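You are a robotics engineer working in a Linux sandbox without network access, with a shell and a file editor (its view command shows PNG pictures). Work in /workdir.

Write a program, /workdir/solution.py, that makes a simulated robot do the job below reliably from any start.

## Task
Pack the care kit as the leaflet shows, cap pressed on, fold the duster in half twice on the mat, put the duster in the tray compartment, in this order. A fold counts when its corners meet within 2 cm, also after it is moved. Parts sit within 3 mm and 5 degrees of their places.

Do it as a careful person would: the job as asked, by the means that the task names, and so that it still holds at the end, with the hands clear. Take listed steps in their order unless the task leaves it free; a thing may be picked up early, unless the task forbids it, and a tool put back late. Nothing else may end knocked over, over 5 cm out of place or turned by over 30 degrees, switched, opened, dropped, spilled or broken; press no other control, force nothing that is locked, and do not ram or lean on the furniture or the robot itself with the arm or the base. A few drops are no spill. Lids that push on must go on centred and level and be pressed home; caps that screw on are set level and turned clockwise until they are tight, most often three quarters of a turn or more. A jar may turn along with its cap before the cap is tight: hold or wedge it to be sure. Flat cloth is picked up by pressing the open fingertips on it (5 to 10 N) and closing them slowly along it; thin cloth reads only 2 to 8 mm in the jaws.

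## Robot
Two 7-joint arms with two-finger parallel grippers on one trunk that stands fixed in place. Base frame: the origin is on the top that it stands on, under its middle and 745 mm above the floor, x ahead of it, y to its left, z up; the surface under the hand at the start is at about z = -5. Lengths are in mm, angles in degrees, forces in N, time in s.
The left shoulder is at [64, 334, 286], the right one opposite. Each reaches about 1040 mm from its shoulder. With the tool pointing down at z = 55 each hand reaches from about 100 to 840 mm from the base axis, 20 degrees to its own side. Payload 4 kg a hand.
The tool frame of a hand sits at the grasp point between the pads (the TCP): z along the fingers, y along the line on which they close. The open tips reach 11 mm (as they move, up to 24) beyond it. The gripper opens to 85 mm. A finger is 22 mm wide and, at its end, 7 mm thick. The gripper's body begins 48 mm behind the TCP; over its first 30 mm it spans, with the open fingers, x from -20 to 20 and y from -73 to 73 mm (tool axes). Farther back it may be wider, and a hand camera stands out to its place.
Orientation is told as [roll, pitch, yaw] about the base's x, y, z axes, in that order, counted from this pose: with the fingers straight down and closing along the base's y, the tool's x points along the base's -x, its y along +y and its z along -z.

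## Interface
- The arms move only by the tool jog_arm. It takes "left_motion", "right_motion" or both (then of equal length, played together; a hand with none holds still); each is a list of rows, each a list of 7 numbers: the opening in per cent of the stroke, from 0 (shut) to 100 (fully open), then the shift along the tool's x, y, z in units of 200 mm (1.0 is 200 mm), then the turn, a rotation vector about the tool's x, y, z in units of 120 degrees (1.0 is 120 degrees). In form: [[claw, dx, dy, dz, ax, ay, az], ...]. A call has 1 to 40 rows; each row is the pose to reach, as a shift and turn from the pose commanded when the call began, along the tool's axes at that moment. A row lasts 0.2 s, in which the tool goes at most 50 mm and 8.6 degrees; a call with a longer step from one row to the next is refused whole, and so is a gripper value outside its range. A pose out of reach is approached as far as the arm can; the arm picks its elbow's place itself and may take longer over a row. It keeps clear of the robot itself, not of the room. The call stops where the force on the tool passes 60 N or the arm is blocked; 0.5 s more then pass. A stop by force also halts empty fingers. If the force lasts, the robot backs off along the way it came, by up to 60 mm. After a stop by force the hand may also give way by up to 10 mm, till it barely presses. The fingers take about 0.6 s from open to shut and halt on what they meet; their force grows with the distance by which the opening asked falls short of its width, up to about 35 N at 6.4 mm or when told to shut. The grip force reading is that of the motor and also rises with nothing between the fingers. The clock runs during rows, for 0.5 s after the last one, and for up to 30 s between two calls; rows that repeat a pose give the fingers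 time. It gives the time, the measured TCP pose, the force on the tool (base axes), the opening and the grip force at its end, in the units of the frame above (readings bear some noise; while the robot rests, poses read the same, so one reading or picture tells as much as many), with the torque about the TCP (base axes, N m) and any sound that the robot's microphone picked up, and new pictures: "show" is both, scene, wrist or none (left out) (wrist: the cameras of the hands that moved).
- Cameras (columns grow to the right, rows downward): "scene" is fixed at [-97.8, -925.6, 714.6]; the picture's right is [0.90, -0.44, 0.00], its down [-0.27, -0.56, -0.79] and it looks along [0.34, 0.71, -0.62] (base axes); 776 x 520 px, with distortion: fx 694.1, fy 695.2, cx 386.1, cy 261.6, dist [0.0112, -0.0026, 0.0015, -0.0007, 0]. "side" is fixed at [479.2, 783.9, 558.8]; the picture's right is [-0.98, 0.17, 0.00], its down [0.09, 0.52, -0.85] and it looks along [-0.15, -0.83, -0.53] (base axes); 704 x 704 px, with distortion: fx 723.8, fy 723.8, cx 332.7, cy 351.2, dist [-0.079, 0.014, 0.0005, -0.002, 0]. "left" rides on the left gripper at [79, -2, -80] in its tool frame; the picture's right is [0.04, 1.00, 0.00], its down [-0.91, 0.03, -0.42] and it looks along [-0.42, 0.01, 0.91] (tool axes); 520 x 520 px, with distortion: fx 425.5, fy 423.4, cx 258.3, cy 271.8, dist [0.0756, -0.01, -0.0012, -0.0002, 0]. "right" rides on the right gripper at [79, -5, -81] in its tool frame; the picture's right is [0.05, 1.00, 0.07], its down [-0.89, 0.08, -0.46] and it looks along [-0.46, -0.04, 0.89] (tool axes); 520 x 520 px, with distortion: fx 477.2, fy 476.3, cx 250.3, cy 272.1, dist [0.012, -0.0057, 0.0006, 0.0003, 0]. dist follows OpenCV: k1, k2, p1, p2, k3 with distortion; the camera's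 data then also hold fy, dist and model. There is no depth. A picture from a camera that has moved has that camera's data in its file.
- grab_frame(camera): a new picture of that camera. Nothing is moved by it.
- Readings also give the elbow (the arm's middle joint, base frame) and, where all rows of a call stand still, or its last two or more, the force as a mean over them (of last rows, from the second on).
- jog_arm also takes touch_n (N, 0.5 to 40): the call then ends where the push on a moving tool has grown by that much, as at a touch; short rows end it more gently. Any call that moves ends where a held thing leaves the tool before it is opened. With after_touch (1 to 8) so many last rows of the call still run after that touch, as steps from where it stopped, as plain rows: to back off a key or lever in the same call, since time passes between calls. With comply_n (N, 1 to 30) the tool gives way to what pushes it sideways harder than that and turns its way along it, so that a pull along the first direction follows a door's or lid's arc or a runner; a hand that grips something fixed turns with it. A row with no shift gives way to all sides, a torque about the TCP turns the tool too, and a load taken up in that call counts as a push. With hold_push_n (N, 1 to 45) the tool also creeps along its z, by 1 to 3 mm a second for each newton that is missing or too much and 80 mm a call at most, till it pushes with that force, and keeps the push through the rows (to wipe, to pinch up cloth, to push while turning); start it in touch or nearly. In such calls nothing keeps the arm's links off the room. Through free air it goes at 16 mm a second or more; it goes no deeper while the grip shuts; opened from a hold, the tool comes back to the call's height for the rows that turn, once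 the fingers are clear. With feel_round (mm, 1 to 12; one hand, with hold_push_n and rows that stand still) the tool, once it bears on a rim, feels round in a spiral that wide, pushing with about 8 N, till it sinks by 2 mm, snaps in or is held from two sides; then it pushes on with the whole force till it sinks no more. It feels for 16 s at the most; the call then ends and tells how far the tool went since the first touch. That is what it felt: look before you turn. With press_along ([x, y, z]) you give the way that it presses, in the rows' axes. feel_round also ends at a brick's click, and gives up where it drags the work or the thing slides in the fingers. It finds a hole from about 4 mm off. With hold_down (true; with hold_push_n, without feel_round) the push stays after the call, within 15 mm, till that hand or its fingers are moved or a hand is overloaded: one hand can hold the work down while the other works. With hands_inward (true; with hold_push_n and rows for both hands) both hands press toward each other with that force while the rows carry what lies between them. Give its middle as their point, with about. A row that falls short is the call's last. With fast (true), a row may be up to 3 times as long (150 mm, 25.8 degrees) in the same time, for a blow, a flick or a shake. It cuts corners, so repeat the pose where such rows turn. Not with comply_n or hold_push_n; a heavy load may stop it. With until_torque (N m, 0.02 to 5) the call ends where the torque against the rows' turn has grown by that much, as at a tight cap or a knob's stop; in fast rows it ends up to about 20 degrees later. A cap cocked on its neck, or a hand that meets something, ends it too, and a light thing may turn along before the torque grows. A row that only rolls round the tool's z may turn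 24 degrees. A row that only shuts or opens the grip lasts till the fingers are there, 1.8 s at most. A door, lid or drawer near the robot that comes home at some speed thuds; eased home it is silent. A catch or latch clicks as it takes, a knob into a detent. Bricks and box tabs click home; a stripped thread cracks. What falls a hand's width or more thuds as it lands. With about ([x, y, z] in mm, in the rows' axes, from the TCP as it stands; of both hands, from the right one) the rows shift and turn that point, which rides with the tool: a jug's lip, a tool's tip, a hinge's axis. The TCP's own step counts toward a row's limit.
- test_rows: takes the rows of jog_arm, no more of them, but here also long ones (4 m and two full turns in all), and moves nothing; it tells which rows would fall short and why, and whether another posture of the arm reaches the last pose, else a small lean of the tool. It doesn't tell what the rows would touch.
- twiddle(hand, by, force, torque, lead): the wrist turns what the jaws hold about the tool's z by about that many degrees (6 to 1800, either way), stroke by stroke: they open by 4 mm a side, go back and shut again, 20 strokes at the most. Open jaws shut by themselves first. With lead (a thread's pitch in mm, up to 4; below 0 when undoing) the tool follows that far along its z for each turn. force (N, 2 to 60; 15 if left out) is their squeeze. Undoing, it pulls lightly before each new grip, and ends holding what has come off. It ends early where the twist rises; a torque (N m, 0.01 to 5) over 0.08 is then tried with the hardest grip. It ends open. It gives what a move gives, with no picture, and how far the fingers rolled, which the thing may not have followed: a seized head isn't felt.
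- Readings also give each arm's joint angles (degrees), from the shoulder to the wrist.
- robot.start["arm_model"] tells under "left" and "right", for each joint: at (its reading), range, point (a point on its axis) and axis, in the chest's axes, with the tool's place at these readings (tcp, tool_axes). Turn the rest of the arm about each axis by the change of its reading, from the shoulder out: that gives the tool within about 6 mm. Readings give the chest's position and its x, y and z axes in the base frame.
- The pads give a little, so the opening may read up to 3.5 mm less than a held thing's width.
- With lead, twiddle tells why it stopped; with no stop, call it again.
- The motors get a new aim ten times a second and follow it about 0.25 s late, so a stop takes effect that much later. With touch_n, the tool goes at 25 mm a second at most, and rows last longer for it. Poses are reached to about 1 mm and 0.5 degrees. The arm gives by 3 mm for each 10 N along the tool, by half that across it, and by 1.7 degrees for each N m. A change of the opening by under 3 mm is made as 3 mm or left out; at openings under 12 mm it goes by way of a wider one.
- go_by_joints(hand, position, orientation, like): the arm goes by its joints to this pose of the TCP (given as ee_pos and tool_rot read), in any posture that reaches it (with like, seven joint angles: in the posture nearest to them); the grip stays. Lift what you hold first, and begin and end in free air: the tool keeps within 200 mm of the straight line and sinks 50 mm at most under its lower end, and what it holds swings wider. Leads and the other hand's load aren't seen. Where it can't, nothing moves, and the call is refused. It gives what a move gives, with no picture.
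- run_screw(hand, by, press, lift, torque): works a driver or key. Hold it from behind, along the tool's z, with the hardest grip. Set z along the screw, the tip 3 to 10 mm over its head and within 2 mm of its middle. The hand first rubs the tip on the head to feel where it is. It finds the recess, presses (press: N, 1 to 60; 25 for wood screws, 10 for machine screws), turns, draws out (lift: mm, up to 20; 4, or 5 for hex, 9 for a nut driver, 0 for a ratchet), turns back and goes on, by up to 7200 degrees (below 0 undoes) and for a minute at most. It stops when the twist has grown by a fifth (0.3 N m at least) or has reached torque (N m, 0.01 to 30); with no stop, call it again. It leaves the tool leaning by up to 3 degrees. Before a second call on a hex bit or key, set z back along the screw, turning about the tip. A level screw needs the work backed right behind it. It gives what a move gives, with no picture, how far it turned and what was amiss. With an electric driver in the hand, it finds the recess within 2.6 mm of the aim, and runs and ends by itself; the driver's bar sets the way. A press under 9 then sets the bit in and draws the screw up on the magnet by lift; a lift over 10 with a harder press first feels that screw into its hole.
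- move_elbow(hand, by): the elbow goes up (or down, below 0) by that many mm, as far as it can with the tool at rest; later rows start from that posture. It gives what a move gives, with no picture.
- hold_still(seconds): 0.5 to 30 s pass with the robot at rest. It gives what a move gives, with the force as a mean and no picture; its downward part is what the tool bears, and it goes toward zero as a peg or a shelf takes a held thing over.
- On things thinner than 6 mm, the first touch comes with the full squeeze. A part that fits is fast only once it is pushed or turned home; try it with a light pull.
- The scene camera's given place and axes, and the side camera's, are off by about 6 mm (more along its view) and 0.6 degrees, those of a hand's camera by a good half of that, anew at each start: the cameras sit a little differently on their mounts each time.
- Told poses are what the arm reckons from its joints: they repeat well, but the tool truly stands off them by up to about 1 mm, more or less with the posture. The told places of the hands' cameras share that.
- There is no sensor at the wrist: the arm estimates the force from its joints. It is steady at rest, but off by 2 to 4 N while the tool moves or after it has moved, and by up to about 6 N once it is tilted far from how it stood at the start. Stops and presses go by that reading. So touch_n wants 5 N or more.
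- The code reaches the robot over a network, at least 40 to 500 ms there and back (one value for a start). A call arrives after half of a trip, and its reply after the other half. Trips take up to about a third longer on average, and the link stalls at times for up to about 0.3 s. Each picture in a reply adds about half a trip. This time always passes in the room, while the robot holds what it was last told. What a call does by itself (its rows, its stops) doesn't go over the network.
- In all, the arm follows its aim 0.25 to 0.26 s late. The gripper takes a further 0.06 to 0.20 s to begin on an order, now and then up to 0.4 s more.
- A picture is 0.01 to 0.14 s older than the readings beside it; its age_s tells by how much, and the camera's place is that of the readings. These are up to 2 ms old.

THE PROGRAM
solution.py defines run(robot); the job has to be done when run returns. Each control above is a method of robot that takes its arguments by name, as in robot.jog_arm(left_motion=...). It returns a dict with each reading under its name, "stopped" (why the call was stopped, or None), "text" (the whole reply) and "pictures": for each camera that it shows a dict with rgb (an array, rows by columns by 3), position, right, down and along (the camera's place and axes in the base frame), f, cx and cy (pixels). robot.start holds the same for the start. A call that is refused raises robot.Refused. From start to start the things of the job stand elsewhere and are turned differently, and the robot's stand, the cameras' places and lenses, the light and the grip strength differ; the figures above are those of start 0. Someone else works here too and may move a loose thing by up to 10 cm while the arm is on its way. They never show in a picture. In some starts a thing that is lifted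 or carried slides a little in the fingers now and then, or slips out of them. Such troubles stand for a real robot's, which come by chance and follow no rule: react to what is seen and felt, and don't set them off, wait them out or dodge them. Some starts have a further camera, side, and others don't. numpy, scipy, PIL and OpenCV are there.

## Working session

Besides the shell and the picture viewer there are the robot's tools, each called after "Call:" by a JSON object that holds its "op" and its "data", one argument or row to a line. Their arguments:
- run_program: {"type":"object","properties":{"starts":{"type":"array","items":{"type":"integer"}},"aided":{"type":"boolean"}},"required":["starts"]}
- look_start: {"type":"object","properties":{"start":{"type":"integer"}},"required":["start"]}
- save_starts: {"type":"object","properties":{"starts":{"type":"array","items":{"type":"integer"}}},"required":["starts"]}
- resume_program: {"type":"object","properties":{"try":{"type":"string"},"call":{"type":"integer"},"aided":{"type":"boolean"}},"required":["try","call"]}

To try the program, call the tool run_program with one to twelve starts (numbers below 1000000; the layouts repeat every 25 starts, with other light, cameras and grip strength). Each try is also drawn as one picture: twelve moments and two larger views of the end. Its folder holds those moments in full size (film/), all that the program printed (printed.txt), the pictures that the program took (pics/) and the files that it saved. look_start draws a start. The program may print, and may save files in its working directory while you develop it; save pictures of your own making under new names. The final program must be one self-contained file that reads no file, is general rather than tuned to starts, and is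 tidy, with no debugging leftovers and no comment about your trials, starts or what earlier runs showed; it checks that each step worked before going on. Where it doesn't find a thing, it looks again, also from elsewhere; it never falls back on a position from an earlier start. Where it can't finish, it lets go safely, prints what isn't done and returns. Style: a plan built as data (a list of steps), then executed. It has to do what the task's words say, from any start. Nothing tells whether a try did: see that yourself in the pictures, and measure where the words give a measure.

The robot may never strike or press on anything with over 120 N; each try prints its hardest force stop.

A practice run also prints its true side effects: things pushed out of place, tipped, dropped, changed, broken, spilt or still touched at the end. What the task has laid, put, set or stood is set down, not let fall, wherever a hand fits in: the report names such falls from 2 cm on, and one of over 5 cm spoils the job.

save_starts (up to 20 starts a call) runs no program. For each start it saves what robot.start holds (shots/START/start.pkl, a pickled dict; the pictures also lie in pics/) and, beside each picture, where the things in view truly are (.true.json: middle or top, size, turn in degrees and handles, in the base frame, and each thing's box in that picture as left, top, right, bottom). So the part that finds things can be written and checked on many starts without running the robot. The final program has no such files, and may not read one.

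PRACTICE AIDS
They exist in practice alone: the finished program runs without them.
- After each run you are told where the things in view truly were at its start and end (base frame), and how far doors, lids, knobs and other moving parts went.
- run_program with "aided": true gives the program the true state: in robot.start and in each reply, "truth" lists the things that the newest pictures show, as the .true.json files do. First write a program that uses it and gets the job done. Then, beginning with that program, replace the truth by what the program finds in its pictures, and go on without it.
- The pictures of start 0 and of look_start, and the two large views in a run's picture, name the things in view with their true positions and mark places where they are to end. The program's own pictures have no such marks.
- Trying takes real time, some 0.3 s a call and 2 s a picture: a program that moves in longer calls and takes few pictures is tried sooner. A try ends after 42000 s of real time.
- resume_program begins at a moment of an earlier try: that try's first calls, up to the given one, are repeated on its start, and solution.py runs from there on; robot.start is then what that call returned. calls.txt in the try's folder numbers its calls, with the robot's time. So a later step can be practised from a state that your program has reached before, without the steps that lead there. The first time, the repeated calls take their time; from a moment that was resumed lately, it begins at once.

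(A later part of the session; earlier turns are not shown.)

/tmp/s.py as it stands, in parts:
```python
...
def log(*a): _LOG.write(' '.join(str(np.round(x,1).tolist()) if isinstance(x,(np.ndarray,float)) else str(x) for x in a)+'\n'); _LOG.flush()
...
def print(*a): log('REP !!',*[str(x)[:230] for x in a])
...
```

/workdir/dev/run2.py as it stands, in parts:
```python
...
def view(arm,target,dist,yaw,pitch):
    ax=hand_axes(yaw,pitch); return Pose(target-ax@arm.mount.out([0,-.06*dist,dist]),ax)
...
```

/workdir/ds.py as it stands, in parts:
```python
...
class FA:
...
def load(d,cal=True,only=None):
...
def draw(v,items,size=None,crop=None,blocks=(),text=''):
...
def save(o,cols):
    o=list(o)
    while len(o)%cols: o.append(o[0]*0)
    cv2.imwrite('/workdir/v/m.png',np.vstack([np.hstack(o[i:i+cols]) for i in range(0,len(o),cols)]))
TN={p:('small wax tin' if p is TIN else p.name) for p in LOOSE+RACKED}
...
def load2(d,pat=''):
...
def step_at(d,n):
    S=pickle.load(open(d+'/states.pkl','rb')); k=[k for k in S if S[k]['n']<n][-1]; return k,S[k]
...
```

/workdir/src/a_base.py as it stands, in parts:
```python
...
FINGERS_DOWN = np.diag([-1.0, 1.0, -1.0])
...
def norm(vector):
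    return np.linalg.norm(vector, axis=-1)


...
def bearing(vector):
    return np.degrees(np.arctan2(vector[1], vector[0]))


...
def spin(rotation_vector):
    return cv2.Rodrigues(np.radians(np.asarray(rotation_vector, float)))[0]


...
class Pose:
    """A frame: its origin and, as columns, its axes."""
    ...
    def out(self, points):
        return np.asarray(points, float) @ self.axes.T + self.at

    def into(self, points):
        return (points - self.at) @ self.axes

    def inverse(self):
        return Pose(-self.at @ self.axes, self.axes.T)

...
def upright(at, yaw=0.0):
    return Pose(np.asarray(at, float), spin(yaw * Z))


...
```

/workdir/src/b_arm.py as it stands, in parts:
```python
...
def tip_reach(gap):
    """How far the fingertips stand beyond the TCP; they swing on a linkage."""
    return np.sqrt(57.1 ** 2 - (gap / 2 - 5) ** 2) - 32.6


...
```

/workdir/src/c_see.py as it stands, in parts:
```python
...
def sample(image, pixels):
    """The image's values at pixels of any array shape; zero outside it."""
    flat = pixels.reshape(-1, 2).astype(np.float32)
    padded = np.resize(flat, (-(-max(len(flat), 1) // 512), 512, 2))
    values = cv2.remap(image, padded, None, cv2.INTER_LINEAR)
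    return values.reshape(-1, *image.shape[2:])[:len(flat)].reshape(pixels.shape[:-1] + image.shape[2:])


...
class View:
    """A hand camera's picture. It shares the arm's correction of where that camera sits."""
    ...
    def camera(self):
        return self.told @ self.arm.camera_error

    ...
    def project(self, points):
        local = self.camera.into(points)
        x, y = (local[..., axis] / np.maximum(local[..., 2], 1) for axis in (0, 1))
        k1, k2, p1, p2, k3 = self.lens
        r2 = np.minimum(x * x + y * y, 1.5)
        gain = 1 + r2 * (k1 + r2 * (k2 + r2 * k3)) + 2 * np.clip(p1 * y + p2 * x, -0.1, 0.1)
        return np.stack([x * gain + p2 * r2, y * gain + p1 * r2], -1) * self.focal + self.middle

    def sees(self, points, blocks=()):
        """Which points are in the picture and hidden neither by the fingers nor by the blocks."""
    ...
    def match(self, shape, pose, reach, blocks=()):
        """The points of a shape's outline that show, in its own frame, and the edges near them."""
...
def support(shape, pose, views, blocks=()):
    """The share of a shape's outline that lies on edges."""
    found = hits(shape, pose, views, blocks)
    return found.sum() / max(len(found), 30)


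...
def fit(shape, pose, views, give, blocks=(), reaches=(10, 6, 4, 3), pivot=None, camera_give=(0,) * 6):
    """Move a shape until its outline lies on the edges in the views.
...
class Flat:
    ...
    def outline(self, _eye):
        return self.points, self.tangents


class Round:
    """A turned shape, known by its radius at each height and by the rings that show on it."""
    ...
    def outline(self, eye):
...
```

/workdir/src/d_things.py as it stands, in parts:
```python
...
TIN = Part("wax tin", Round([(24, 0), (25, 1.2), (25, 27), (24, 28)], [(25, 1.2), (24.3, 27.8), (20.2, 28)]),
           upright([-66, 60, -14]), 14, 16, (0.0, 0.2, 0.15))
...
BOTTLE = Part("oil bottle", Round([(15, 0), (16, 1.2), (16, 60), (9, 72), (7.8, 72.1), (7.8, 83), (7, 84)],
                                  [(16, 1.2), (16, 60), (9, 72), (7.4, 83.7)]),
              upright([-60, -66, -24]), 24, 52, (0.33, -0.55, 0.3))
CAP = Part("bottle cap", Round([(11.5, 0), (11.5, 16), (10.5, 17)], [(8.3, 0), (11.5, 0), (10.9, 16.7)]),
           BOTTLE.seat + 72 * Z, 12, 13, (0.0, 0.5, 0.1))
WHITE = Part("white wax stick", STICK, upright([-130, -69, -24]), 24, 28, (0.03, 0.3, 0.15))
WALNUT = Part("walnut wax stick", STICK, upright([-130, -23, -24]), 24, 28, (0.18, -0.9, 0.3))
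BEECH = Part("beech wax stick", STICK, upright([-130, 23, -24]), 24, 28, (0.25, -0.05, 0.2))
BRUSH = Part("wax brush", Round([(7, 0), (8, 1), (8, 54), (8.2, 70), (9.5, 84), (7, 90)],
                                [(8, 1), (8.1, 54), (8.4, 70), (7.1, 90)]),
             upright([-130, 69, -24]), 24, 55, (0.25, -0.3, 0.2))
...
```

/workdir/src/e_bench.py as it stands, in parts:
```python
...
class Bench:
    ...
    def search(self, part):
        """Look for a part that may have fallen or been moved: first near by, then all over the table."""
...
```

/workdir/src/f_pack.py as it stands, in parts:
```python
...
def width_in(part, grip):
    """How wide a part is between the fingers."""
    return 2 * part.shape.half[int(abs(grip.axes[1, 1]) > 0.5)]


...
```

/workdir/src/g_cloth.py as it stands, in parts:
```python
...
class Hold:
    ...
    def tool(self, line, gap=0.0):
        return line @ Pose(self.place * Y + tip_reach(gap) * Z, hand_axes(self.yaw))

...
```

```bash
cd /workdir && cat dev/hooks.py dev/hooks2.py dev/y.py; cat tu.py; grep -n -i -E "bottle" runs/065_start31/log.txt | head -40
```

```text
# ---- dev hooks
import pickle, time
_LOG=open('log.txt','w')
def log(*a): _LOG.write(' '.join(str(np.round(x,1).tolist()) if isinstance(x,(np.ndarray,float)) else str(x) for x in a)+'\n'); _LOG.flush()
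TRUTH={}
_call=Body.call
def _logged(self,control,**k):
    try: r=_call(self,control,**k)
    except Trouble as e: log('REFUSED',e); raise
    Body.n=getattr(Body,'n',0)+1
    extra=[l[:200] for l in r['text'].split('\n') if not l.startswith(('left_','right_','chest','t:','picture')) and 'joints allow' not in l]
    for h in ('left','right'):
        if h+'_motion' in k or k.get('hand')==h:
            log('#%d t%.1f'%(Body.n,r['t']),control[:3],h[0],{a:b for a,b in k.items() if a in('touch_n','hold_push_n','feel_round','comply_n')} or '',r[h+'_ee_pos'],r[h+'_tool_rot'],'F',r[h+'_force'],'gap',r[h+'_finger_gap'],r[h+'_finger_force'],'q',[round(x) for x in r[h+'_joint angles']],extra or '')
    return r
Body.call=_logged
class Spy:
    def __init__(s,r):
        s._r=r
        if 'arm_model' not in r.start: r.start['arm_model']=pickle.loads(bytes.fromhex(AM))
        for t in r.start.get('truth',[]): TRUTH[t['name']]=t
    def __getattr__(s,k): return getattr(s._r,k)
    def grab_frame(s,camera):
        r=s._r.grab_frame(camera=camera); Body.n=getattr(Body,'n',0)+1
        for t in r.get('truth',[]):
            o=TRUTH.get(t['name']); TRUTH[t['name']]=t
        Spy.last=r
        log('#%d PIC'%Body.n,camera,getattr(Spy,'tag',''))
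        return r

import builtins, traceback, sys
DATA=[]; TN={p:('small wax tin' if p is TIN else p.name) for p in LOOSE+RACKED}
def print(*a): log('REP !!',*[str(x)[:230] for x in a])
def _stack(): return '/'.join(f.name for f in traceback.extract_stack()[:-2] if f.name not in('<module>','run','carry_out','_run','w','_look','<genexpr>','look_at','_co','_judge') and 'solution' in f.filename)
def _look(self):
    Spy.tag=_stack(); p=self.body.robot.grab_frame(camera=self.name)['pictures'][self.name]
    DATA.append(dict(tag=Spy.tag,n=Body.n,pic={**p,'rgb':cv2.imencode('.png',p['rgb'])[1]},truth=Spy.last.get('truth'),hand=self.name,cam=(self.camera_error.at,self.camera_error.axes),
        reply={k:v for k,v in self.body.reply.items() if k.startswith(('left_','right_'))}))
    return View(self,p)
Arm.look=_look
def terr(part,pose):
    t=TRUTH.get(TN[part])
    return (pose.out(part.middle)-t['centre'],'tilt',round(np.degrees(np.arccos(np.clip(pose.axes[2,2],-1,1)))),t['tilt']) if t else (pose.out(part.middle),'tilt',round(np.degrees(np.arccos(np.clip(pose.axes[2,2],-1,1)))))
def trace(o,name,f):
    g=o[name] if isinstance(o,dict) else getattr(o,name)
    def w(*a,**k):
        t=time.process_time(); r=g(*a,**k); log('TR',name,*f(r,*a,**k),'(%.1fs)'%(time.process_time()-t)); return r
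    o.__setitem__(name,w) if isinstance(o,dict) else setattr(o,name,w)
G_=globals()
trace(Bench,'judge',lambda r,b,p,*a,**k:(_stack().split('/')[-2:],p.name,[round(float(x[1]),2) for x in r[:3]],*(terr(p,r[0][0]) if r else ())))
trace(G_,'plan_transfer',lambda r,b,p,*a:(p.name,)+((r.cost,'pitch',round(np.degrees(np.arctan2(r.grip.axes[2,0],-r.grip.axes[2,2])))) if r else (None,)))
trace(G_,'grip_seen',lambda r,p,g,v,*a:(p.name,(g@r.inverse()).at,spin_of((g@r.inverse()).axes),round(support(p.shape,v.tool@r.inverse(),[v]),2)*100,*terr(p,v.tool@r.inverse())))
trace(G_,'proud_by',lambda r,b,p:(p.name,r,TRUTH and TRUTH[TN[p]]['foot_top_z'][0]-TRUTH['wooden tray']['foot_top_z'][1]-p.seat.at[2]))
def _P(p): return None if p is None else (p.at,p.axes)
def dump_state(b):
    return dict(n=Body.n,**{k:_P(getattr(b,k)) for k in('tray','mat','rack','leaflet')},places={p.name:_P(q) for p,q in b.places.items()},packed=[p.name for p in b.packed],cam=[_P(b.left.camera_error),_P(b.right.camera_error)],searching=b.searching,tcp=b.right.pose.at)
def load_state(b,s):
    N={p.name:p for p in TN}
    for k in('tray','mat','rack','leaflet'): setattr(b,k,s[k] and Pose(*s[k]))
    b.places={N[k]:Pose(*v) for k,v in s['places'].items()}; b.packed=[N[k] for k in s['packed']]; b.searching=s['searching']
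    b.left.camera_error,b.right.camera_error=[Pose(*c) for c in s['cam']]
STATES={}
_carry=carry_out
def _co(b,step):
    STATES[step.name]=dump_state(b); log('REP STEP',step.name,'#%d'%Body.n); return _carry(b,step)
carry_out=_co
_run=run
def run(robot):
    try: _run(Spy(robot))
    except Exception: log('REP CRASH',traceback.format_exc()[-900:])
    finally: pickle.dump(DATA,open('data.pkl','wb')); pickle.dump(STATES,open('states.pkl','wb')); log('REP END')
I_=lambda a:str(np.round(a).astype(int).tolist()).replace(' ','')
_fc=find_cloth
def find_cloth(b,face,d):
    was=b.cloth; v=_fc(b,face,d); o=[]
    if TRUTH: C=np.array(TRUTH['duster']['own_corners']); o=[spread(C) if spread(C)<150 else '',I_(b.cloth.into(C)[:,:2])]
    log('REP >',face.name[-5:],*o,'d',I_(was.into(b.cloth.at)[:2]),'s%.2f y%.2f/%.2f'%(support(face,b.cloth,v),np.median(yellowness(b.cloth.out(face.spots),v)),np.quantile(yellowness(b.cloth.out(face.fringe),v),.85)),*NOTE); NOTE.clear(); return v
NOTE=[]
_pinch=pinch
def pinch(H,l): n=Body.n; _pinch(H,l); NOTE.extend(['pinch',Body.n-n]+[h.arm.gap for h in H])
_take=Scoop.take
def take(s,h,fr): _take(s,h,fr); h.arm.look(); NOTE.extend(['scoop',h.arm.gap])
Scoop.take=take
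import json,glob,pickle,numpy as np
def truth(s):
    T={}
    for f in glob.glob(f'/workdir/shots/{s}/pics/*.true.json'):
        for t in json.load(open(f))['things']: T[t['name']]=t
    return T
def start(s): return pickle.load(open(f'/workdir/shots/{s}/start.pkl','rb'))
100:TR judge ['find_parts', 'sightings'] oil bottle [0.59, 0.11, -0.0] [-0.4, -0.1, -0.0] tilt 0 0 (0.5s)
107:TR judge ['find_parts', 'confirm'] oil bottle [0.52, 0.27, 0.16] [-0.7, -0.2, -0.2] tilt 1 0 (0.4s)
108:TR judge ['confirm', 'sightings'] oil bottle [0.51, 0.5, 0.09] [-0.6, 0.1, -0.1] tilt 0 0 (0.3s)
109:TR judge ['find_parts', 'sightings'] bottle cap [0.95, 0.2, -0.08] [-0.2, 0.7, -0.6] tilt 0 0 (0.3s)
116:TR judge ['find_parts', 'confirm'] bottle cap [0.83, 0.83, 0.82] [-0.4, 0.5, -0.6] tilt 0 0 (0.2s)
117:TR judge ['confirm', 'sightings'] bottle cap [0.82, 0.82, -0.12] [-0.4, 0.5, -0.6] tilt 0 0 (0.0s)
198:REP STEP pack the oil bottle #153
199:TR plan_transfer oil bottle 5.5 pitch -5 (0.5s)
204:TR judge ['advance', 'approach'] oil bottle [0.62] [-0.5, -0.1, -0.0] tilt 0 0 (0.0s)
211:TR grip_seen oil bottle [4.7, 0.1, -6.6] [0.0, 2.3, -0.0] 89.0 [-3.3, 5.0, -6.8] tilt 3 0 (0.3s)
220:TR grip_seen oil bottle [-0.3, -0.1, -1.1] [0.0, 0.4, -0.0] 73.0 [-2.7, 5.2, -7.3] tilt 0 3 (0.2s)
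235:TR judge ['pack', 'proud_by'] oil bottle [0.11, 0.11, 0.09] [22.4, -23.3, 12.8] tilt 1 90 (0.2s)
236:REP !! pack the oil bottle: the oil bottle is not in its seat
250:TR judge ['search', 'sightings'] oil bottle [0.43, 0.31, 0.22] [14.9, -16.5, -0.4] tilt 90 90 (1.4s)
257:TR judge ['search', 'confirm'] oil bottle [0.48, 0.48, 0.45] [14.9, -16.5, -1.2] tilt 91 90 (0.5s)
258:TR judge ['confirm', 'sightings'] oil bottle [0.53, 0.48, 0.48] [-0.2, 0.2, -0.4] tilt 90 90 (1.4s)
259:TR plan_transfer oil bottle None (0.1s)
260:TR plan_transfer oil bottle None (0.1s)
261:TR plan_transfer oil bottle None (0.1s)
262:TR plan_transfer oil bottle None (0.3s)
263:TR plan_transfer oil bottle None (0.3s)
284:TR judge ['search', 'sightings'] oil bottle [0.43, 0.35, 0.25] [14.4, -17.1, -0.4] tilt 90 90 (1.3s)
291:TR judge ['search', 'confirm'] oil bottle [0.48, 0.48, 0.46] [14.2, -17.1, -1.2] tilt 91 90 (0.5s)
292:TR judge ['confirm', 'sightings'] oil bottle [0.53, 0.48, 0.48] [-0.8, -0.4, -0.4] tilt 90 90 (1.5s)
293:TR plan_transfer oil bottle None (0.1s)
294:TR plan_transfer oil bottle None (0.1s)
295:TR plan_transfer oil bottle None (0.1s)
296:TR plan_transfer oil bottle None (0.3s)
297:TR plan_transfer oil bottle None (0.3s)
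318:TR judge ['search', 'sightings'] oil bottle [0.46, 0.36, 0.29] [15.3, -16.4, -0.4] tilt 90 90 (1.3s)
325:TR judge ['search', 'confirm'] oil bottle [0.47, 0.46, 0.34] [14.8, -16.3, -1.7] tilt 91 90 (0.5s)
326:TR judge ['confirm', 'sightings'] oil bottle [0.51, 0.44, 0.44] [-0.1, 0.3, -0.5] tilt 90 90 (1.5s)
327:TR plan_transfer oil bottle None (0.1s)
328:TR plan_transfer oil bottle None (0.1s)
329:TR plan_transfer oil bottle None (0.1s)
330:TR plan_transfer oil bottle None (0.4s)
331:TR plan_transfer oil bottle None (0.4s)
352:TR judge ['search', 'sightings'] oil bottle [0.46, 0.43, 0.25] [-0.7, 0.2, -0.3] tilt 90 90 (1.5s)
359:TR judge ['search', 'confirm'] oil bottle [0.61, 0.6, 0.56] [-0.7, 0.4, -0.9] tilt 90 90 (0.5s)
360:TR judge ['confirm', 'sightings'] oil bottle [0.61, 0.58, 0.44] [-0.6, 0.2, -0.5] tilt 90 90 (1.5s)
```

```bash
cd /workdir && cat > t20.py <<'E'
from ds import *
S=[]
for d in sorted(glob.glob('runs/0[3-6][0-9]_*')):
    try: V=load2(d,'look_at_load')
    except Exception as e: continue
    for v in V:
        try: k=step_at(d,v.n)[0]
        except Exception: continue
        ps=[p for p in TN if p.name in k]
        if not ps or not v.e['truth']: continue
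        part=ps[0]
        t=[t for t in v.e['truth'] if t['name']==TN[part]]
        if not t: continue
        S.append(dict(d=d,part=part.name,e=v.e,t=t[0],tag=v.tag))
pickle.dump(S,open('held.pkl','wb'))
import collections
print(collections.Counter((s['part'],s['tag'].split('/')[-2]) for s in S)); print(S[0]['t'])
print(sorted(set(s['d'][5:8] for s in S)))
E
python3 t20.py
```

```text
Counter({('oil bottle', 'pick'): 48, ('wax tin', 'pick'): 31, ('wax tin', 'hover'): 30, ('wax brush', 'pick'): 22, ('wax brush', 'hover'): 22, ('cork block', 'pick'): 21, ('bottle cap', 'pick'): 21, ('cork block', 'hover'): 20, ('oil bottle', 'hover'): 20, ('beech wax stick', 'pick'): 19, ('bottle cap', 'hover'): 18, ('white wax stick', 'pick'): 18, ('white wax stick', 'hover'): 18, ('walnut wax stick', 'pick'): 18, ('walnut wax stick', 'hover'): 18, ('beech wax stick', 'hover'): 18})
{'name': 'small wax tin', 'centre': [519.0, -257.0, 52.0], 'size': [50.0, 50.0, 28.0], 'yaw': -101.0, 'tilt': 0, 'foot_top_z': [38.0, 66.0]}
['037', '054', '055', '058', '065']
```

```bash
cd /workdir && cat > hs.py <<'E'
from ds import *
N={p.name:p for p in TN}
def mkview(e):
    a=FA(); h=a.name=e['hand']; a.camera_error=Pose(*e['cam']); r=e['reply']
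    a.pose=Pose(np.array(r[h+'_ee_pos']),Rotation.from_euler('xyz',r[h+'_tool_rot'],degrees=True).as_matrix()@FINGERS_DOWN); a.gap=r[h+'_finger_gap']
    return View(a,{**e['pic'],'rgb':cv2.imdecode(e['pic']['rgb'],1)})
HS=pickle.load(open('held.pkl','rb'))
def held(part,where=''):
    for s in HS:
        if s['part']==part.name and where in s['tag'].split('/')[-2] and s['t']['tilt']<=1:
            v=mkview(s['e']); t=s['t']
            yaw=bearing(v.tool.axes[:,1])-90
            if part.shape.rough: yaw=t['yaw']
            yield s,v,upright([*t['centre'][:2],t['foot_top_z'][0]],yaw)
E
cat > t21.py <<'E'
from hs import *
# profile of edges about the true outline, in mm outward, by height
o=[]
for part in (BOTTLE,BRUSH):
    L=list(held(part,'pick'))[-8:]
    for s,v,t in L[:8]:
        o.append(draw(v,[],300,(t.out(30*Z if part is BOTTLE else 45*Z),40),text=s['d'][5:]))
save(o,4)
E
python3 t21.py
```

```text
(no output)
```

View /workdir/v/m.png

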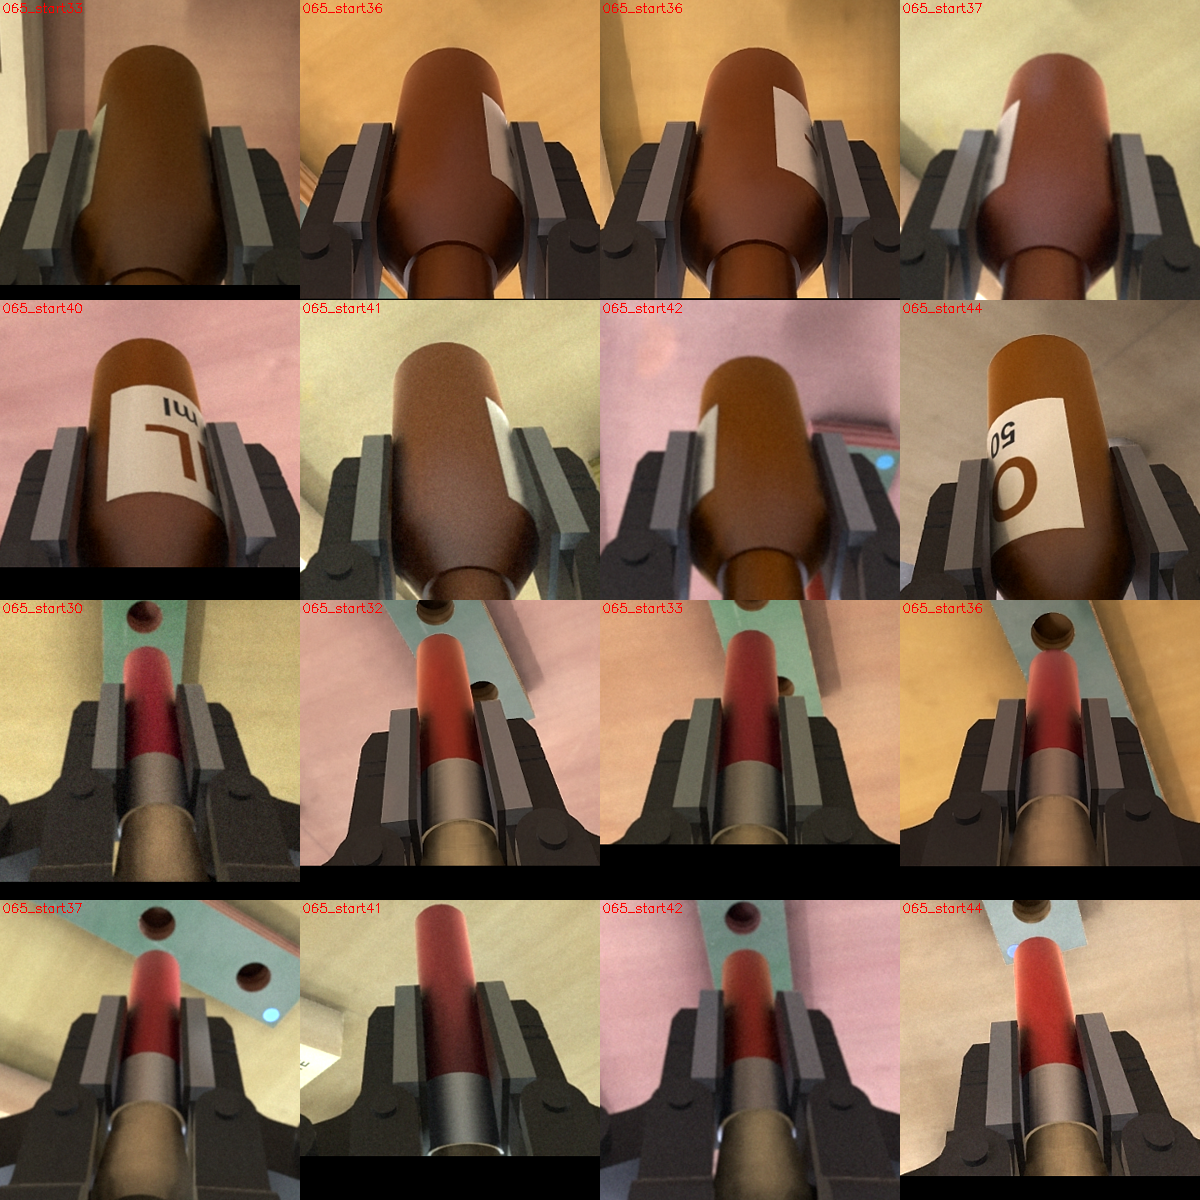

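```bash
cd /workdir && cat > t22.py <<'E'
from hs import *
for part in (BOTTLE,BRUSH,WHITE,WALNUT,BEECH,TIN,CAP):
    sh=part.shape; zs=np.arange(-4,sh.height+4,.25); P=[]; SD=[]; RG={}
    for s,v,t in held(part):
        eye=t.into(v.camera.at); b=bearing(eye)
        prof=[]
        for a in (-30,-15,0,15,30):
            pts=t.out(np.interp(zs,sh.heights[1:-1],sh.radii[1:-1])[:,None]*(spin((b+a)*Z)@X)+zs[:,None]*Z)
            c=sample(v.soft,v.project(pts)); ok=v.sees(pts)
            g=norm(np.gradient(c,axis=0))/(c.mean(-1)+20); g[~ok]=np.nan; prof.append(g)
        P.append(np.nanmedian(prof,0))
        pts,across,off,w=v.match(sh,t,6)
        allp,tan=sh.outline(eye); seen=v.sees(t.out(allp)); tan=tan[seen]
        side=abs(tan[:,2])>.5
        outw=np.sign(((v.project(t.out(pts))-v.project(t.out(pts*[0,0,1])))*across).sum(1))
        mm=off*norm(t.out(pts)-v.camera.at)/v.focal[0]
        m=side&(w>.5)&(pts[:,2]<25)
        if m.sum()>4: SD.append([np.median((mm*outw)[m&(np.sign(np.cross(eye,pts)[:,2])==k)]) for k in(-1,1)])
    P=np.nanmean(P,0); pk=[(float(zs[i]),round(float(P[i]),3)) for i in range(2,len(zs)-2) if P[i]==np.nanmax(P[max(0,i-6):i+7]) and P[i]>.02]
    SD=np.array(SD); print(part.name,len(SD),pk,'side',np.nanmean(SD,0),np.nanstd(SD.mean(1)))
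E
python3 t22.py 2>/dev/null
```

```text
oil bottle 37 [(2.0, 0.081), (26.0, 0.079), (43.5, 0.03), (52.0, 0.023), (56.5, 0.021), (60.5, 0.128), (72.25, 0.277), (85.5, 0.192)] side [-0.49 -0.73] 0.32121102742996027
wax brush 38 [(-3.0, 0.024), (1.5, 0.085), (55.0, 0.108), (70.75, 0.08), (92.5, 0.138)] side [ 0.07 -0.41] 0.19541611041164894
white wax stick 36 [(-3.25, 0.029), (1.0, 0.048), (62.0, 0.055)] side [ 0.23 -0.29] 0.12162862128368378
walnut wax stick 36 [(2.0, 0.141), (61.5, 0.138)] side [ 0.2  -0.44] 0.07711015069276865
beech wax stick 37 [(1.75, 0.062), (61.5, 0.084)] side [ 0.26 -0.37] 0.11795502455439977
wax tin 57 [(1.75, 0.061), (28.75, 0.046)] side [-0.19 -0.28] 0.21754398559996888
```

```bash
cd /workdir && cat > t23.py <<'E'
from hs import *
import collections
print([(s['d'][5:],s['part'][-6:],s['tag'].split('/')[-2],s['t']['tilt']) for s in HS if 1<s['t']['tilt']<80])
E
python3 t23.py; for f in runs/0{54,55,58,65}_*/log.txt; do grep -H 'TR grip_seen' $f; done | python3 -c "
import sys,re,numpy as np
for l in sys.stdin:
    v=[eval(x) for x in re.findall(r'\[[^\]]*\]',l)]
    if len(v)>2 and (np.linalg.norm(v[0])>3 or np.linalg.norm(v[1])>2.5 or np.linalg.norm(v[2])>3) and 'tilt 9' not in l and 'tilt 8' not in l: print(l[5:].replace('/log.txt:TR grip_seen','').strip()[:130])
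"
```

```text
[('037_start18', 'le cap', 'hover', 2), ('037_start18', ' brush', 'pick', 2), ('037_start24', 'le cap', 'hover', 2), ('054_start27', 'le cap', 'hover', 2), ('054_start34', 'bottle', 'hover', 4), ('054_start35', 'le cap', 'hover', 2), ('054_start35', ' brush', 'hover', 4), ('054_start38', 'le cap', 'hover', 2), ('054_start39', 'le cap', 'hover', 2), ('054_start43', 'le cap', 'hover', 2), ('054_start43', ' brush', 'pick', 2), ('054_start43', ' brush', 'hover', 2), ('065_start28', 'le cap', 'hover', 3), ('065_start29', 'le cap', 'hover', 3), ('065_start30', 'bottle', 'hover', 3), ('065_start30', 'le cap', 'hover', 2), ('065_start30', ' brush', 'hover', 2), ('065_start31', 'bottle', 'hover', 3), ('065_start32', 'le cap', 'hover', 3), ('065_start33', 'le cap', 'hover', 2), ('065_start33', ' brush', 'hover', 3), ('065_start36', 'le cap', 'hover', 3), ('065_start37', 'le cap', 'hover', 2), ('065_start40', 'bottle', 'hover', 2), ('065_start41', 'le cap', 'hover', 2), ('065_start42', 'le cap', 'hover', 2)]
054_start27 wax tin [-0.3, 0.3, -6.3] [0.0, -0.2, -0.0] 85.0 [-0.6, -0.1, 0.2] tilt 0 1 (0.2s)
054_start34 oil bottle [3.3, -0.0, -1.2] [-0.0, -3.8, -0.0] 56.0 [-0.6, -0.2, -0.8] tilt 4 0 (0.4s)
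054_start35 wax brush [3.3, -0.2, -1.1] [-0.0, 4.1, 0.0] 77.0 [-5.7, 0.4, -2.9] tilt 5 0 (0.4s)
054_start35 wax brush [-0.3, 0.3, 0.2] [0.0, 0.3, 0.0] 88.0 [-3.5, -5.6, -2.6] tilt 1 4 (0.3s)
054_start39 wax brush [-0.4, -0.1, 7.5] [-0.0, 0.4, 0.0] 80.0 [-0.2, -0.9, 1.0] tilt 1 1 (0.4s)
054_start43 wax brush [0.1, 0.6, 8.2] [0.0, -0.1, 0.0] 75.0 [1.9, -0.6, -0.2] tilt 0 2 (0.3s)
058_start4 wax brush [-0.6, -0.2, 8.0] [-0.0, 0.8, 0.0] 84.0 [-0.1, 0.5, 2.4] tilt 1 1 (0.3s)
058_start43 wax brush [-1.6, 0.2, 7.6] [0.0, 1.8, 0.0] 82.0 [1.8, -0.1, 0.6] tilt 2 1 (0.3s)
065_start28 bottle cap [1.0, 0.4, -0.5] [0.0, -2.8, 0.0] 78.0 [-0.5, -1.2, -0.2] tilt 3 0 (0.3s)
065_start28 bottle cap [-1.3, -0.3, 1.2] [-0.0, 3.5, -0.0] 81.0 [-0.2, -0.6, 0.9] tilt 3 3 (0.2s)
065_start28 wax brush [0.5, 0.4, 1.5] [0.0, -0.6, -0.0] 88.0 [0.5, -0.5, 3.0] tilt 0 0 (0.4s)
065_start29 bottle cap [0.7, 0.0, -1.0] [0.0, -2.9, 0.0] 69.0 [-0.4, -1.2, -1.2] tilt 3 0 (0.3s)
065_start29 bottle cap [-0.0, 0.1, -0.9] [0.0, 5.8, -0.0] 73.0 [-1.3, -0.5, -2.2] tilt 6 3 (0.2s)
065_start29 wax brush [0.4, 0.2, 3.9] [-0.0, -0.4, -0.0] 75.0 [-0.5, 0.1, 0.6] tilt 0 0 (0.4s)
065_start30 cork block [0.5, -0.2, -4.3] [-0.0, -0.9, 0.0] 95.0 [0.1, -1.8, -1.1] tilt 1 1 (0.3s)
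065_start30 oil bottle [1.8, 0.6, -4.6] [-0.1, 3.0, 0.0] 62.0 [-3.7, -2.3, -4.7] tilt 3 0 (0.4s)
065_start30 oil bottle [-0.1, -0.3, 0.4] [-0.1, -0.1, -0.0] 50.0 [-1.3, -4.2, -3.6] tilt 0 3 (0.3s)
065_start30 wax brush [2.7, 0.4, 1.3] [0.0, 3.3, -0.0] 83.0 [-5.2, -1.4, -6.2] tilt 3 1 (0.4s)
065_start30 wax brush [0.0, 0.4, 0.2] [0.0, -0.1, 0.0] 72.0 [-1.6, -5.2, -5.8] tilt 0 2 (0.3s)
065_start31 oil bottle [4.7, 0.1, -6.6] [0.0, 2.3, -0.0] 89.0 [-3.3, 5.0, -6.8] tilt 3 0 (0.3s)
065_start31 oil bottle [-0.3, -0.1, -1.1] [0.0, 0.4, -0.0] 73.0 [-2.7, 5.2, -7.3] tilt 0 3 (0.2s)
065_start32 bottle cap [0.6, 0.1, -0.8] [-0.0, -2.6, 0.0] 65.0 [0.1, -0.7, -0.9] tilt 3 0 (0.3s)
065_start32 bottle cap [-0.9, 0.1, 1.4] [0.0, 5.2, -0.0] 67.0 [-0.6, -0.4, 0.6] tilt 5 3 (0.2s)
065_start33 wax tin [0.1, -0.1, -3.1] [0.0, -0.1, -0.0] 88.0 [0.4, -0.7, 0.5] tilt 0 0 (0.3s)
065_start33 wax brush [2.3, 0.0, -2.9] [-0.0, 3.1, 0.0] 91.0 [-5.3, 0.7, -4.2] tilt 3 0 (0.4s)
065_start33 wax brush [0.3, 0.1, 0.6] [0.0, -0.3, 0.0] 80.0 [-2.6, -4.0, -3.5] tilt 0 3 (0.3s)
065_start37 wax brush [-0.1, 0.2, 3.9] [0.0, 0.2, -0.0] 85.0 [-0.8, -0.1, 0.1] tilt 0 0 (0.4s)
065_start40 oil bottle [3.0, -0.3, -6.2] [-0.1, 1.9, 0.0] 93.0 [-3.8, 1.7, -6.4] tilt 2 0 (0.4s)
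065_start40 oil bottle [-0.1, 0.2, 0.5] [-0.0, 0.2, 0.0] 91.0 [-3.0, -2.8, -6.0] tilt 0 2 (0.3s)
065_start41 wax brush [-0.9, 0.5, 7.3] [0.0, 1.0, 0.0] 76.0 [-0.2, -1.0, 0.7] tilt 1 1 (0.4s)
065_start42 oil bottle [2.0, 0.2, -2.9] [-0.1, 1.5, 0.0] 71.0 [-3.8, -1.7, -2.5] tilt 1 0 (0.3s)
065_start42 oil bottle [-0.1, -0.3, 0.0] [-0.1, 0.1, -0.0] 57.0 [-1.5, -3.2, -1.9] tilt 0 1 (0.2s)
065_start42 wax brush [-0.0, 0.1, 7.9] [0.0, 0.1, -0.0] 69.0 [0.3, -0.2, 2.4] tilt 0 1 (0.4s)
065_start44 bottle cap [-2.7, -0.1, 1.2] [-0.0, -0.1, -0.0] 56.0 [2.0, 0.5, 2.3] tilt 0 0 (0.3s)
065_start44 bottle cap [-0.1, 0.0, -0.5] [-0.0, 0.3, -0.0] 64.0 [1.4, 1.7, 2.2] tilt 1 1 (0.2s)
```

```bash
cd /workdir && cat > t24.py <<'E'
from hs import *
import sys,multiprocessing as mp
def gs(part, grip, view, blocks=(),pen=0.13,base=0.25):
    tool, across = view.tool, grip.axes[:, 1]
    held = tool @ grip.inverse()
    pivot = grip.out((tip_reach(width_in(part, grip)) - 12) * Z)
    out=[]
    for (sway, swing), slide in product(((0.1,0),(0.25, 0), (1, 0), (1, -7), (1, 7)), range(-9, 18, 3)):
        give = np.r_[np.where(abs(across) > 0.5, 0.4, sway) + 4 * abs(held.axes[2]), 0.15 + 6 * sway * abs(across)]
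        if sway==.1: give=np.r_[np.where(abs(across) > 0.5, 0.4, .2) + 4 * abs(held.axes[2]), 0.15 + .3 * abs(across)]
        guess = held @ Pose(0 * Z, spin(swing * across)) + -slide * Z
        pose = fit(part.shape, guess, [view], give, blocks, pivot=pivot)
        out.append((sway,support(part.shape, pose, [view], blocks) - 0.005 * norm(pose.at - held.at),pose))
    return out
B2=replace(BOTTLE,shape=Round([(14.5, 0), (15.4, 1.2), (15.4, 60), (9, 72), (7.8, 72.1), (7.8, 83), (7, 84)],[(15.6, 1.4), (16,25.4),(16, 60), (9, 72), (7.4, 83.7)]))
B3=replace(BOTTLE,shape=Round([(14.5, 0), (15.4, 1.2), (15.4, 60), (9, 72), (7.8, 72.1), (7.8, 83), (7, 84)],[(15.6, 1.4), (16, 60), (9, 72), (7.4, 83.7)]))
R2=replace(BRUSH,shape=Round([(7, 0), (7.8, 1), (7.8, 54), (8.2, 70), (9.5, 84), (7, 90)],[(7.8, 1), (8.1, 54.5), (8.4, 70.2), (7.1, 90)]))
def job(a):
    name,i=a; part=globals()[name]; s,v,t=L[part.name][i]; rg=np.random.default_rng(i); o=[]
    for sw in (0,rg.choice([-8,8])):
        g=t.inverse()@v.tool; pv=upright(g.out((tip_reach(width_in(part,g))-12)*Z))
        a=t@pv@Pose(0*Z,spin(sw*g.axes[:,1]))@pv.inverse()+np.r_[rg.normal(0,.4,2),rg.uniform(-3,6)]
        o.append([(sway,sh,norm((p.at-t.at)[:2]),(p.at-t.at)[2],np.degrees(np.arccos(min(1,p.axes[2,2])))) for sway,sh,p in gs(part,a.inverse()@v.tool,v)])
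    return o
L={p.name:list(held(p))[-36:] for p in TN}
R={}
with mp.Pool() as P:
    for name in sys.argv[1:]:
        R[name]=np.array(P.map(job,[(name,i) for i in range(len(L[globals()[name].name]))]))
pickle.dump(R,open('t24.pkl','wb'))
E
cat > t25.py <<'E'
import pickle,numpy as np
R=pickle.load(open('t24.pkl','rb'))
for n,A in R.items():
    for base,pen in ((.25,.1),(.25,.25),(.1,.15),(.1,.25),(.1,.35)):
        o=[]
        for k in (0,1):
            a=A[:,k]; sc=a[...,1]-pen*(a[...,0]==1)-9*((a[...,0]!=1)&(a[...,0]!=base)); b=a[np.arange(len(a)),sc.argmax(1)]
            o.append('xy %.1f/%.1f/%.1f z %+.1f/%.1f tilt %.1f/%.1f sway %2d%% s%.2f'%(np.median(b[:,2]),np.quantile(b[:,2],.9),b[:,2].max(),np.median(b[:,3]),abs(b[:,3]).max(),np.median(b[:,4]),b[:,4].max(),100*np.mean(b[:,0]==1),b[:,1].min()))
        print(n[:6].ljust(6),base,pen,' | '.join(o))
E
nproc; time OMP_NUM_THREADS=1 python3 t24.py BOTTLE B2 B3 BRUSH R2 CAP TIN CORK WALNUT WHITE; python3 t25.py
```

```text
2
BOTTLE 0.25 0.1 xy 0.9/2.5/4.3 z -0.0/7.1 tilt 0.5/4.7 sway 27% s0.49 | xy 1.5/4.5/10.0 z -0.1/12.9 tilt 1.2/16.2 sway 16% s0.29
BOTTLE 0.25 0.25 xy 0.8/1.6/4.3 z +0.4/7.1 tilt 0.4/4.9 sway  2% s0.45 | xy 1.5/4.5/7.8 z -0.1/8.1 tilt 1.1/7.4 sway  0% s0.29
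BOTTLE 0.1 0.15 xy 0.7/2.0/4.3 z +0.2/7.1 tilt 0.3/2.7 sway 13% s0.48 | xy 2.2/5.7/10.0 z -0.8/12.9 tilt 1.7/16.2 sway 72% s0.29
BOTTLE 0.1 0.25 xy 0.7/1.1/4.3 z +0.4/7.1 tilt 0.3/2.7 sway  2% s0.42 | xy 3.4/5.8/7.8 z -1.0/17.0 tilt 2.7/7.9 sway 52% s0.29
BOTTLE 0.1 0.35 xy 0.7/1.1/1.3 z +0.4/2.4 tilt 0.3/0.8 sway  0% s0.42 | xy 5.2/6.3/7.8 z +1.1/18.8 tilt 7.7/8.1 sway 13% s0.28
B2     0.25 0.1 xy 0.6/1.2/2.3 z +0.1/2.4 tilt 0.4/1.3 sway  5% s0.55 | xy 0.7/1.5/4.5 z -0.2/7.9 tilt 0.8/6.1 sway  5% s0.37
B2     0.25 0.25 xy 0.6/1.2/1.4 z +0.1/2.4 tilt 0.4/1.3 sway  0% s0.47 | xy 0.7/1.4/4.5 z -0.2/7.9 tilt 0.8/6.1 sway  0% s0.37
B2     0.1 0.15 xy 0.6/1.1/1.6 z +0.2/2.4 tilt 0.3/1.3 sway  2% s0.46 | xy 0.7/1.5/3.7 z -0.2/5.8 tilt 0.6/7.3 sway 94% s0.39
B2     0.1 0.25 xy 0.6/1.0/1.4 z +0.2/2.4 tilt 0.3/1.0 sway  0% s0.46 | xy 1.0/3.1/4.8 z -0.1/5.8 tilt 0.6/8.0 sway 77% s0.39
B2     0.1 0.35 xy 0.6/1.0/1.4 z +0.2/2.4 tilt 0.3/1.0 sway  0% s0.46 | xy 2.7/5.4/7.5 z -0.2/18.4 tilt 7.1/8.3 sway 38% s0.23
B3     0.25 0.1 xy 0.7/1.2/2.3 z +0.0/2.2 tilt 0.4/1.9 sway  5% s0.59 | xy 0.7/1.4/4.8 z +0.0/8.1 tilt 0.8/6.0 sway 11% s0.42
B3     0.25 0.25 xy 0.7/1.1/1.4 z +0.1/2.2 tilt 0.4/1.3 sway  0% s0.50 | xy 0.7/1.5/6.2 z -0.0/8.1 tilt 1.0/6.2 sway  0% s0.29
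B3     0.1 0.15 xy 0.6/1.1/2.0 z +0.1/2.3 tilt 0.3/1.9 sway  2% s0.49 | xy 0.7/1.6/3.8 z +0.2/6.0 tilt 0.8/7.3 sway 94% s0.41
B3     0.1 0.25 xy 0.6/1.0/1.4 z +0.2/2.3 tilt 0.3/0.9 sway  0% s0.49 | xy 1.1/4.2/8.3 z -0.5/6.0 tilt 0.8/8.0 sway 69% s0.31
B3     0.1 0.35 xy 0.6/1.0/1.4 z +0.2/2.3 tilt 0.3/0.9 sway  0% s0.49 | xy 2.4/5.8/8.3 z +0.1/18.3 tilt 6.9/8.0 sway 41% s0.30
BRUSH  0.25 0.1 xy 0.6/1.4/2.8 z +1.1/3.5 tilt 0.5/5.3 sway  5% s0.62 | xy 1.5/3.2/6.5 z +0.2/6.0 tilt 1.7/8.7 sway 69% s0.62
BRUSH  0.25 0.25 xy 0.6/1.2/2.3 z +1.2/2.9 tilt 0.5/2.7 sway  0% s0.62 | xy 1.9/5.7/8.0 z +0.5/11.5 tilt 2.0/10.5 sway 36% s0.44
BRUSH  0.1 0.15 xy 0.5/1.2/2.8 z +1.2/3.5 tilt 0.2/5.3 sway  2% s0.64 | xy 1.6/3.4/6.8 z -0.1/6.7 tilt 1.7/8.0 sway 91% s0.62
BRUSH  0.1 0.25 xy 0.5/1.1/1.3 z +1.2/2.8 tilt 0.2/0.7 sway  0% s0.57 | xy 1.8/6.2/8.3 z -0.3/9.7 tilt 1.7/8.7 sway 80% s0.54
BRUSH  0.1 0.35 xy 0.5/1.1/1.3 z +1.2/2.8 tilt 0.2/0.7 sway  0% s0.57 | xy 4.5/6.6/8.3 z +0.5/12.4 tilt 7.2/8.7 sway 47% s0.38
R2     0.25 0.1 xy 0.6/1.7/2.6 z +0.9/5.9 tilt 0.5/4.8 sway  8% s0.70 | xy 1.1/3.5/8.7 z +1.3/10.1 tilt 1.2/8.6 sway 86% s0.63
R2     0.25 0.25 xy 0.6/1.1/2.0 z +0.8/2.4 tilt 0.4/2.3 sway  0% s0.68 | xy 3.6/5.7/9.8 z +1.9/10.1 tilt 5.1/13.6 sway 36% s0.48
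R2     0.1 0.15 xy 0.5/1.1/2.6 z +0.8/5.9 tilt 0.2/1.5 sway  2% s0.69 | xy 1.4/4.1/9.0 z +1.7/10.8 tilt 1.2/8.3 sway 91% s0.63
R2     0.1 0.25 xy 0.5/1.0/1.2 z +0.8/2.4 tilt 0.2/0.8 sway  0% s0.65 | xy 1.9/6.0/9.0 z +1.7/10.8 tilt 1.9/8.3 sway 72% s0.45
R2     0.1 0.35 xy 0.5/1.0/1.2 z +0.8/2.4 tilt 0.2/0.8 sway  0% s0.65 | xy 5.4/6.9/9.0 z +1.7/11.9 tilt 7.8/8.3 sway 33% s0.41
CAP    0.25 0.1 xy 0.7/1.3/2.9 z +0.2/1.5 tilt 1.9/3.0 sway  9% s0.54 | xy 1.0/2.1/4.4 z +0.3/15.8 tilt 2.9/16.3 sway 57% s0.49
CAP    0.25 0.25 xy 0.7/1.3/1.5 z +0.3/1.5 tilt 1.9/3.0 sway  0% s0.44 | xy 1.2/2.3/3.1 z +0.4/2.0 tilt 4.1/7.3 sway 14% s0.38
CAP    0.1 0.15 xy 0.7/1.5/2.9 z -0.0/1.6 tilt 0.3/3.4 sway 47% s0.41 | xy 1.0/2.5/3.2 z +0.1/1.2 tilt 2.6/8.0 sway 85% s0.39
CAP    0.1 0.25 xy 0.6/1.1/1.2 z +0.4/1.6 tilt 0.1/0.3 sway  0% s0.41 | xy 1.1/3.1/3.2 z +0.2/1.7 tilt 2.6/8.0 sway 66% s0.39
CAP    0.1 0.35 xy 0.6/1.1/1.2 z +0.4/1.6 tilt 0.1/0.3 sway  0% s0.41 | xy 1.9/3.1/3.3 z +0.6/3.2 tilt 7.9/8.0 sway 19% s0.25
TIN    0.25 0.1 xy 0.7/1.3/1.5 z +0.5/1.9 tilt 0.2/0.6 sway  0% s0.74 | xy 0.8/1.5/1.7 z +0.3/1.9 tilt 0.3/0.6 sway 47% s0.78
TIN    0.25 0.25 xy 0.7/1.3/1.5 z +0.5/1.9 tilt 0.2/0.6 sway  0% s0.74 | xy 0.8/1.5/1.9 z +0.3/1.6 tilt 0.3/3.3 sway 41% s0.66
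TIN    0.1 0.15 xy 0.7/1.3/1.4 z +0.6/2.1 tilt 0.2/0.6 sway  0% s0.70 | xy 0.8/1.5/1.7 z +0.3/1.9 tilt 0.3/0.6 sway 100% s0.78
TIN    0.1 0.25 xy 0.7/1.3/1.4 z +0.6/2.1 tilt 0.2/0.6 sway  0% s0.70 | xy 0.8/1.5/1.7 z +0.3/1.9 tilt 0.3/0.6 sway 100% s0.78
TIN    0.1 0.35 xy 0.7/1.3/1.4 z +0.6/2.1 tilt 0.2/0.6 sway  0% s0.70 | xy 1.0/1.8/3.8 z +0.4/4.3 tilt 0.4/7.9 sway 77% s0.45
CORK   0.25 0.1 xy 0.9/1.6/2.1 z -0.1/1.3 tilt 0.3/3.7 sway 11% s0.84 | xy 1.7/3.2/4.5 z +0.3/4.8 tilt 5.1/9.7 sway 33% s0.83
CORK   0.25 0.25 xy 0.9/1.5/1.7 z -0.1/5.6 tilt 0.5/3.7 sway  0% s0.78 | xy 2.2/4.1/5.4 z +0.6/6.8 tilt 6.9/10.7 sway  0% s0.76
CORK   0.1 0.15 xy 0.7/1.3/1.6 z +0.0/5.7 tilt 0.2/0.6 sway 11% s0.79 | xy 2.2/4.2/5.7 z +0.3/8.7 tilt 7.5/8.8 sway 36% s0.74
CORK   0.1 0.25 xy 0.7/1.3/1.6 z +0.0/5.7 tilt 0.3/0.7 sway  2% s0.71 | xy 3.1/4.2/5.7 z +0.8/8.7 tilt 7.8/9.1 sway  0% s0.71
CORK   0.1 0.35 xy 0.7/1.3/1.6 z +0.0/5.7 tilt 0.3/0.7 sway  2% s0.71 | xy 3.1/4.2/5.7 z +0.8/8.7 tilt 7.8/9.1 sway  0% s0.71
WALNUT 0.25 0.1 xy 0.8/1.1/1.3 z +0.6/2.5 tilt 0.4/1.7 sway  0% s0.70 | xy 1.1/1.8/10.3 z +0.0/2.7 tilt 0.6/12.9 sway 44% s0.50
WALNUT 0.25 0.25 xy 0.8/1.1/1.3 z +0.6/2.5 tilt 0.4/1.7 sway  0% s0.70 | xy 1.1/2.6/10.3 z +0.2/4.8 tilt 0.8/12.9 sway 30% s0.50
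WALNUT 0.1 0.15 xy 0.7/1.0/1.2 z +0.7/2.4 tilt 0.3/0.8 sway  0% s0.71 | xy 1.2/1.8/9.1 z -0.4/4.1 tilt 0.4/19.2 sway 100% s0.54
WALNUT 0.1 0.25 xy 0.7/1.0/1.2 z +0.7/2.4 tilt 0.3/0.8 sway  0% s0.71 | xy 1.4/5.7/6.5 z -0.8/7.9 tilt 0.6/8.3 sway 72% s0.38
WALNUT 0.1 0.35 xy 0.7/1.0/1.2 z +0.7/2.4 tilt 0.3/0.8 sway  0% s0.71 | xy 3.0/5.9/6.7 z -0.8/7.9 tilt 4.2/8.3 sway 50% s0.38
WHITE  0.25 0.1 xy 0.6/1.0/1.3 z +0.6/3.1 tilt 0.4/1.2 sway  0% s0.66 | xy 0.6/1.9/6.4 z +0.3/10.2 tilt 0.7/8.6 sway 38% s0.54
WHITE  0.25 0.25 xy 0.6/1.0/1.3 z +0.6/3.1 tilt 0.4/1.2 sway  0% s0.66 | xy 0.9/4.5/7.7 z +0.8/10.2 tilt 1.0/9.5 sway  8% s0.37
WHITE  0.1 0.15 xy 0.5/0.9/1.3 z +0.6/3.0 tilt 0.2/0.7 sway  0% s0.66 | xy 0.8/1.9/6.4 z +0.1/10.3 tilt 0.4/8.2 sway 94% s0.54
WHITE  0.1 0.25 xy 0.5/0.9/1.3 z +0.6/3.0 tilt 0.2/0.7 sway  0% s0.66 | xy 1.2/6.3/7.3 z +0.1/14.1 tilt 0.8/8.3 sway 63% s0.38
WHITE  0.1 0.35 xy 0.5/0.9/1.3 z +0.6/3.0 tilt 0.2/0.7 sway  0% s0.66 | xy 5.4/6.9/7.3 z +1.2/14.1 tilt 7.9/8.3 sway 11% s0.27
real	2m2.697s
user	3m35.322s
sys	0m1.451s
```

```bash
cd /workdir && cat > t26.py <<'E'
import glob,re,collections
D={'wax tin':14,'cork block':18,'oil bottle':24,'bottle cap':12}; H=collections.defaultdict(list)
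for f in sorted(glob.glob('runs/0[356][0-9]_*/log.txt')):
    if f[5:8] not in('037','054','055','058','065'): continue
    L=open(f).read().split('\n'); part=None; arm=False
    for i,l in enumerate(L):
        m=re.match(r'REP STEP pack the (.*) #',l)
        if m: part=m[1]
        if 'PIC' in l and 'hover' in l: arm=True; z0=None; cur=[]; H[part].append(cur)
        elif 'PIC' in l: arm=False
        if arm and "'touch_n': 6" in l:
            z=lambda l:eval(re.search(r'\[[^\]]*\]',l)[0])[2]
            if z0 is None: z0=z(L[i-1])-D.get(part,24)-7
            cur.append(round(z(l)-z0))
for p in H: print(p,' '.join(','.join(map(str,c)) for c in H[p]))
E
python3 t26.py
```

```text
wax tin 4 4 0 3 4 4 4 4 3 4 2 4 4 4 4 2 3 5 4 5 4 3 4 0 4 4 4 3 4 4
cork block 15,16,2 14,15,15,3 3 3 4 3 3 3 15,17,3 4 0 2 3 0 16,16,2 16,17,3 3 16,17,3 4 3
oil bottle 0 0 1 22,22,19,21,21,22,5 0 1 1 1 1 0 20,21,-2 18 0 -2 0 -1 20,21,21,21,21,21,-3 0 22,22,-2 0
bottle cap 10,11,1 1 3 2 1 1 3 1 2 9,10,0 2 2 1 1 1 2 3 13,2
white wax stick 1 0 0 1 0 0 0 0 0 0 0 0 0 1 2 0 1 0
walnut wax stick 0 1 1 0 0 -1 0 0 0 1 0 0 0 -1 0 0 0 0
beech wax stick 1 1 0 2 1 0 0 23,0 0 0 1 0 0 1 0 1 0 0
wax brush 4 1 2 1 22,22,22,22,22,22,0 0 0 22,23,2 0 2 2 24,0 2 2 19,19,19,19,19,19,-4 2 21,21,20,21,21,21,-2 2 0 1 2 1
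```

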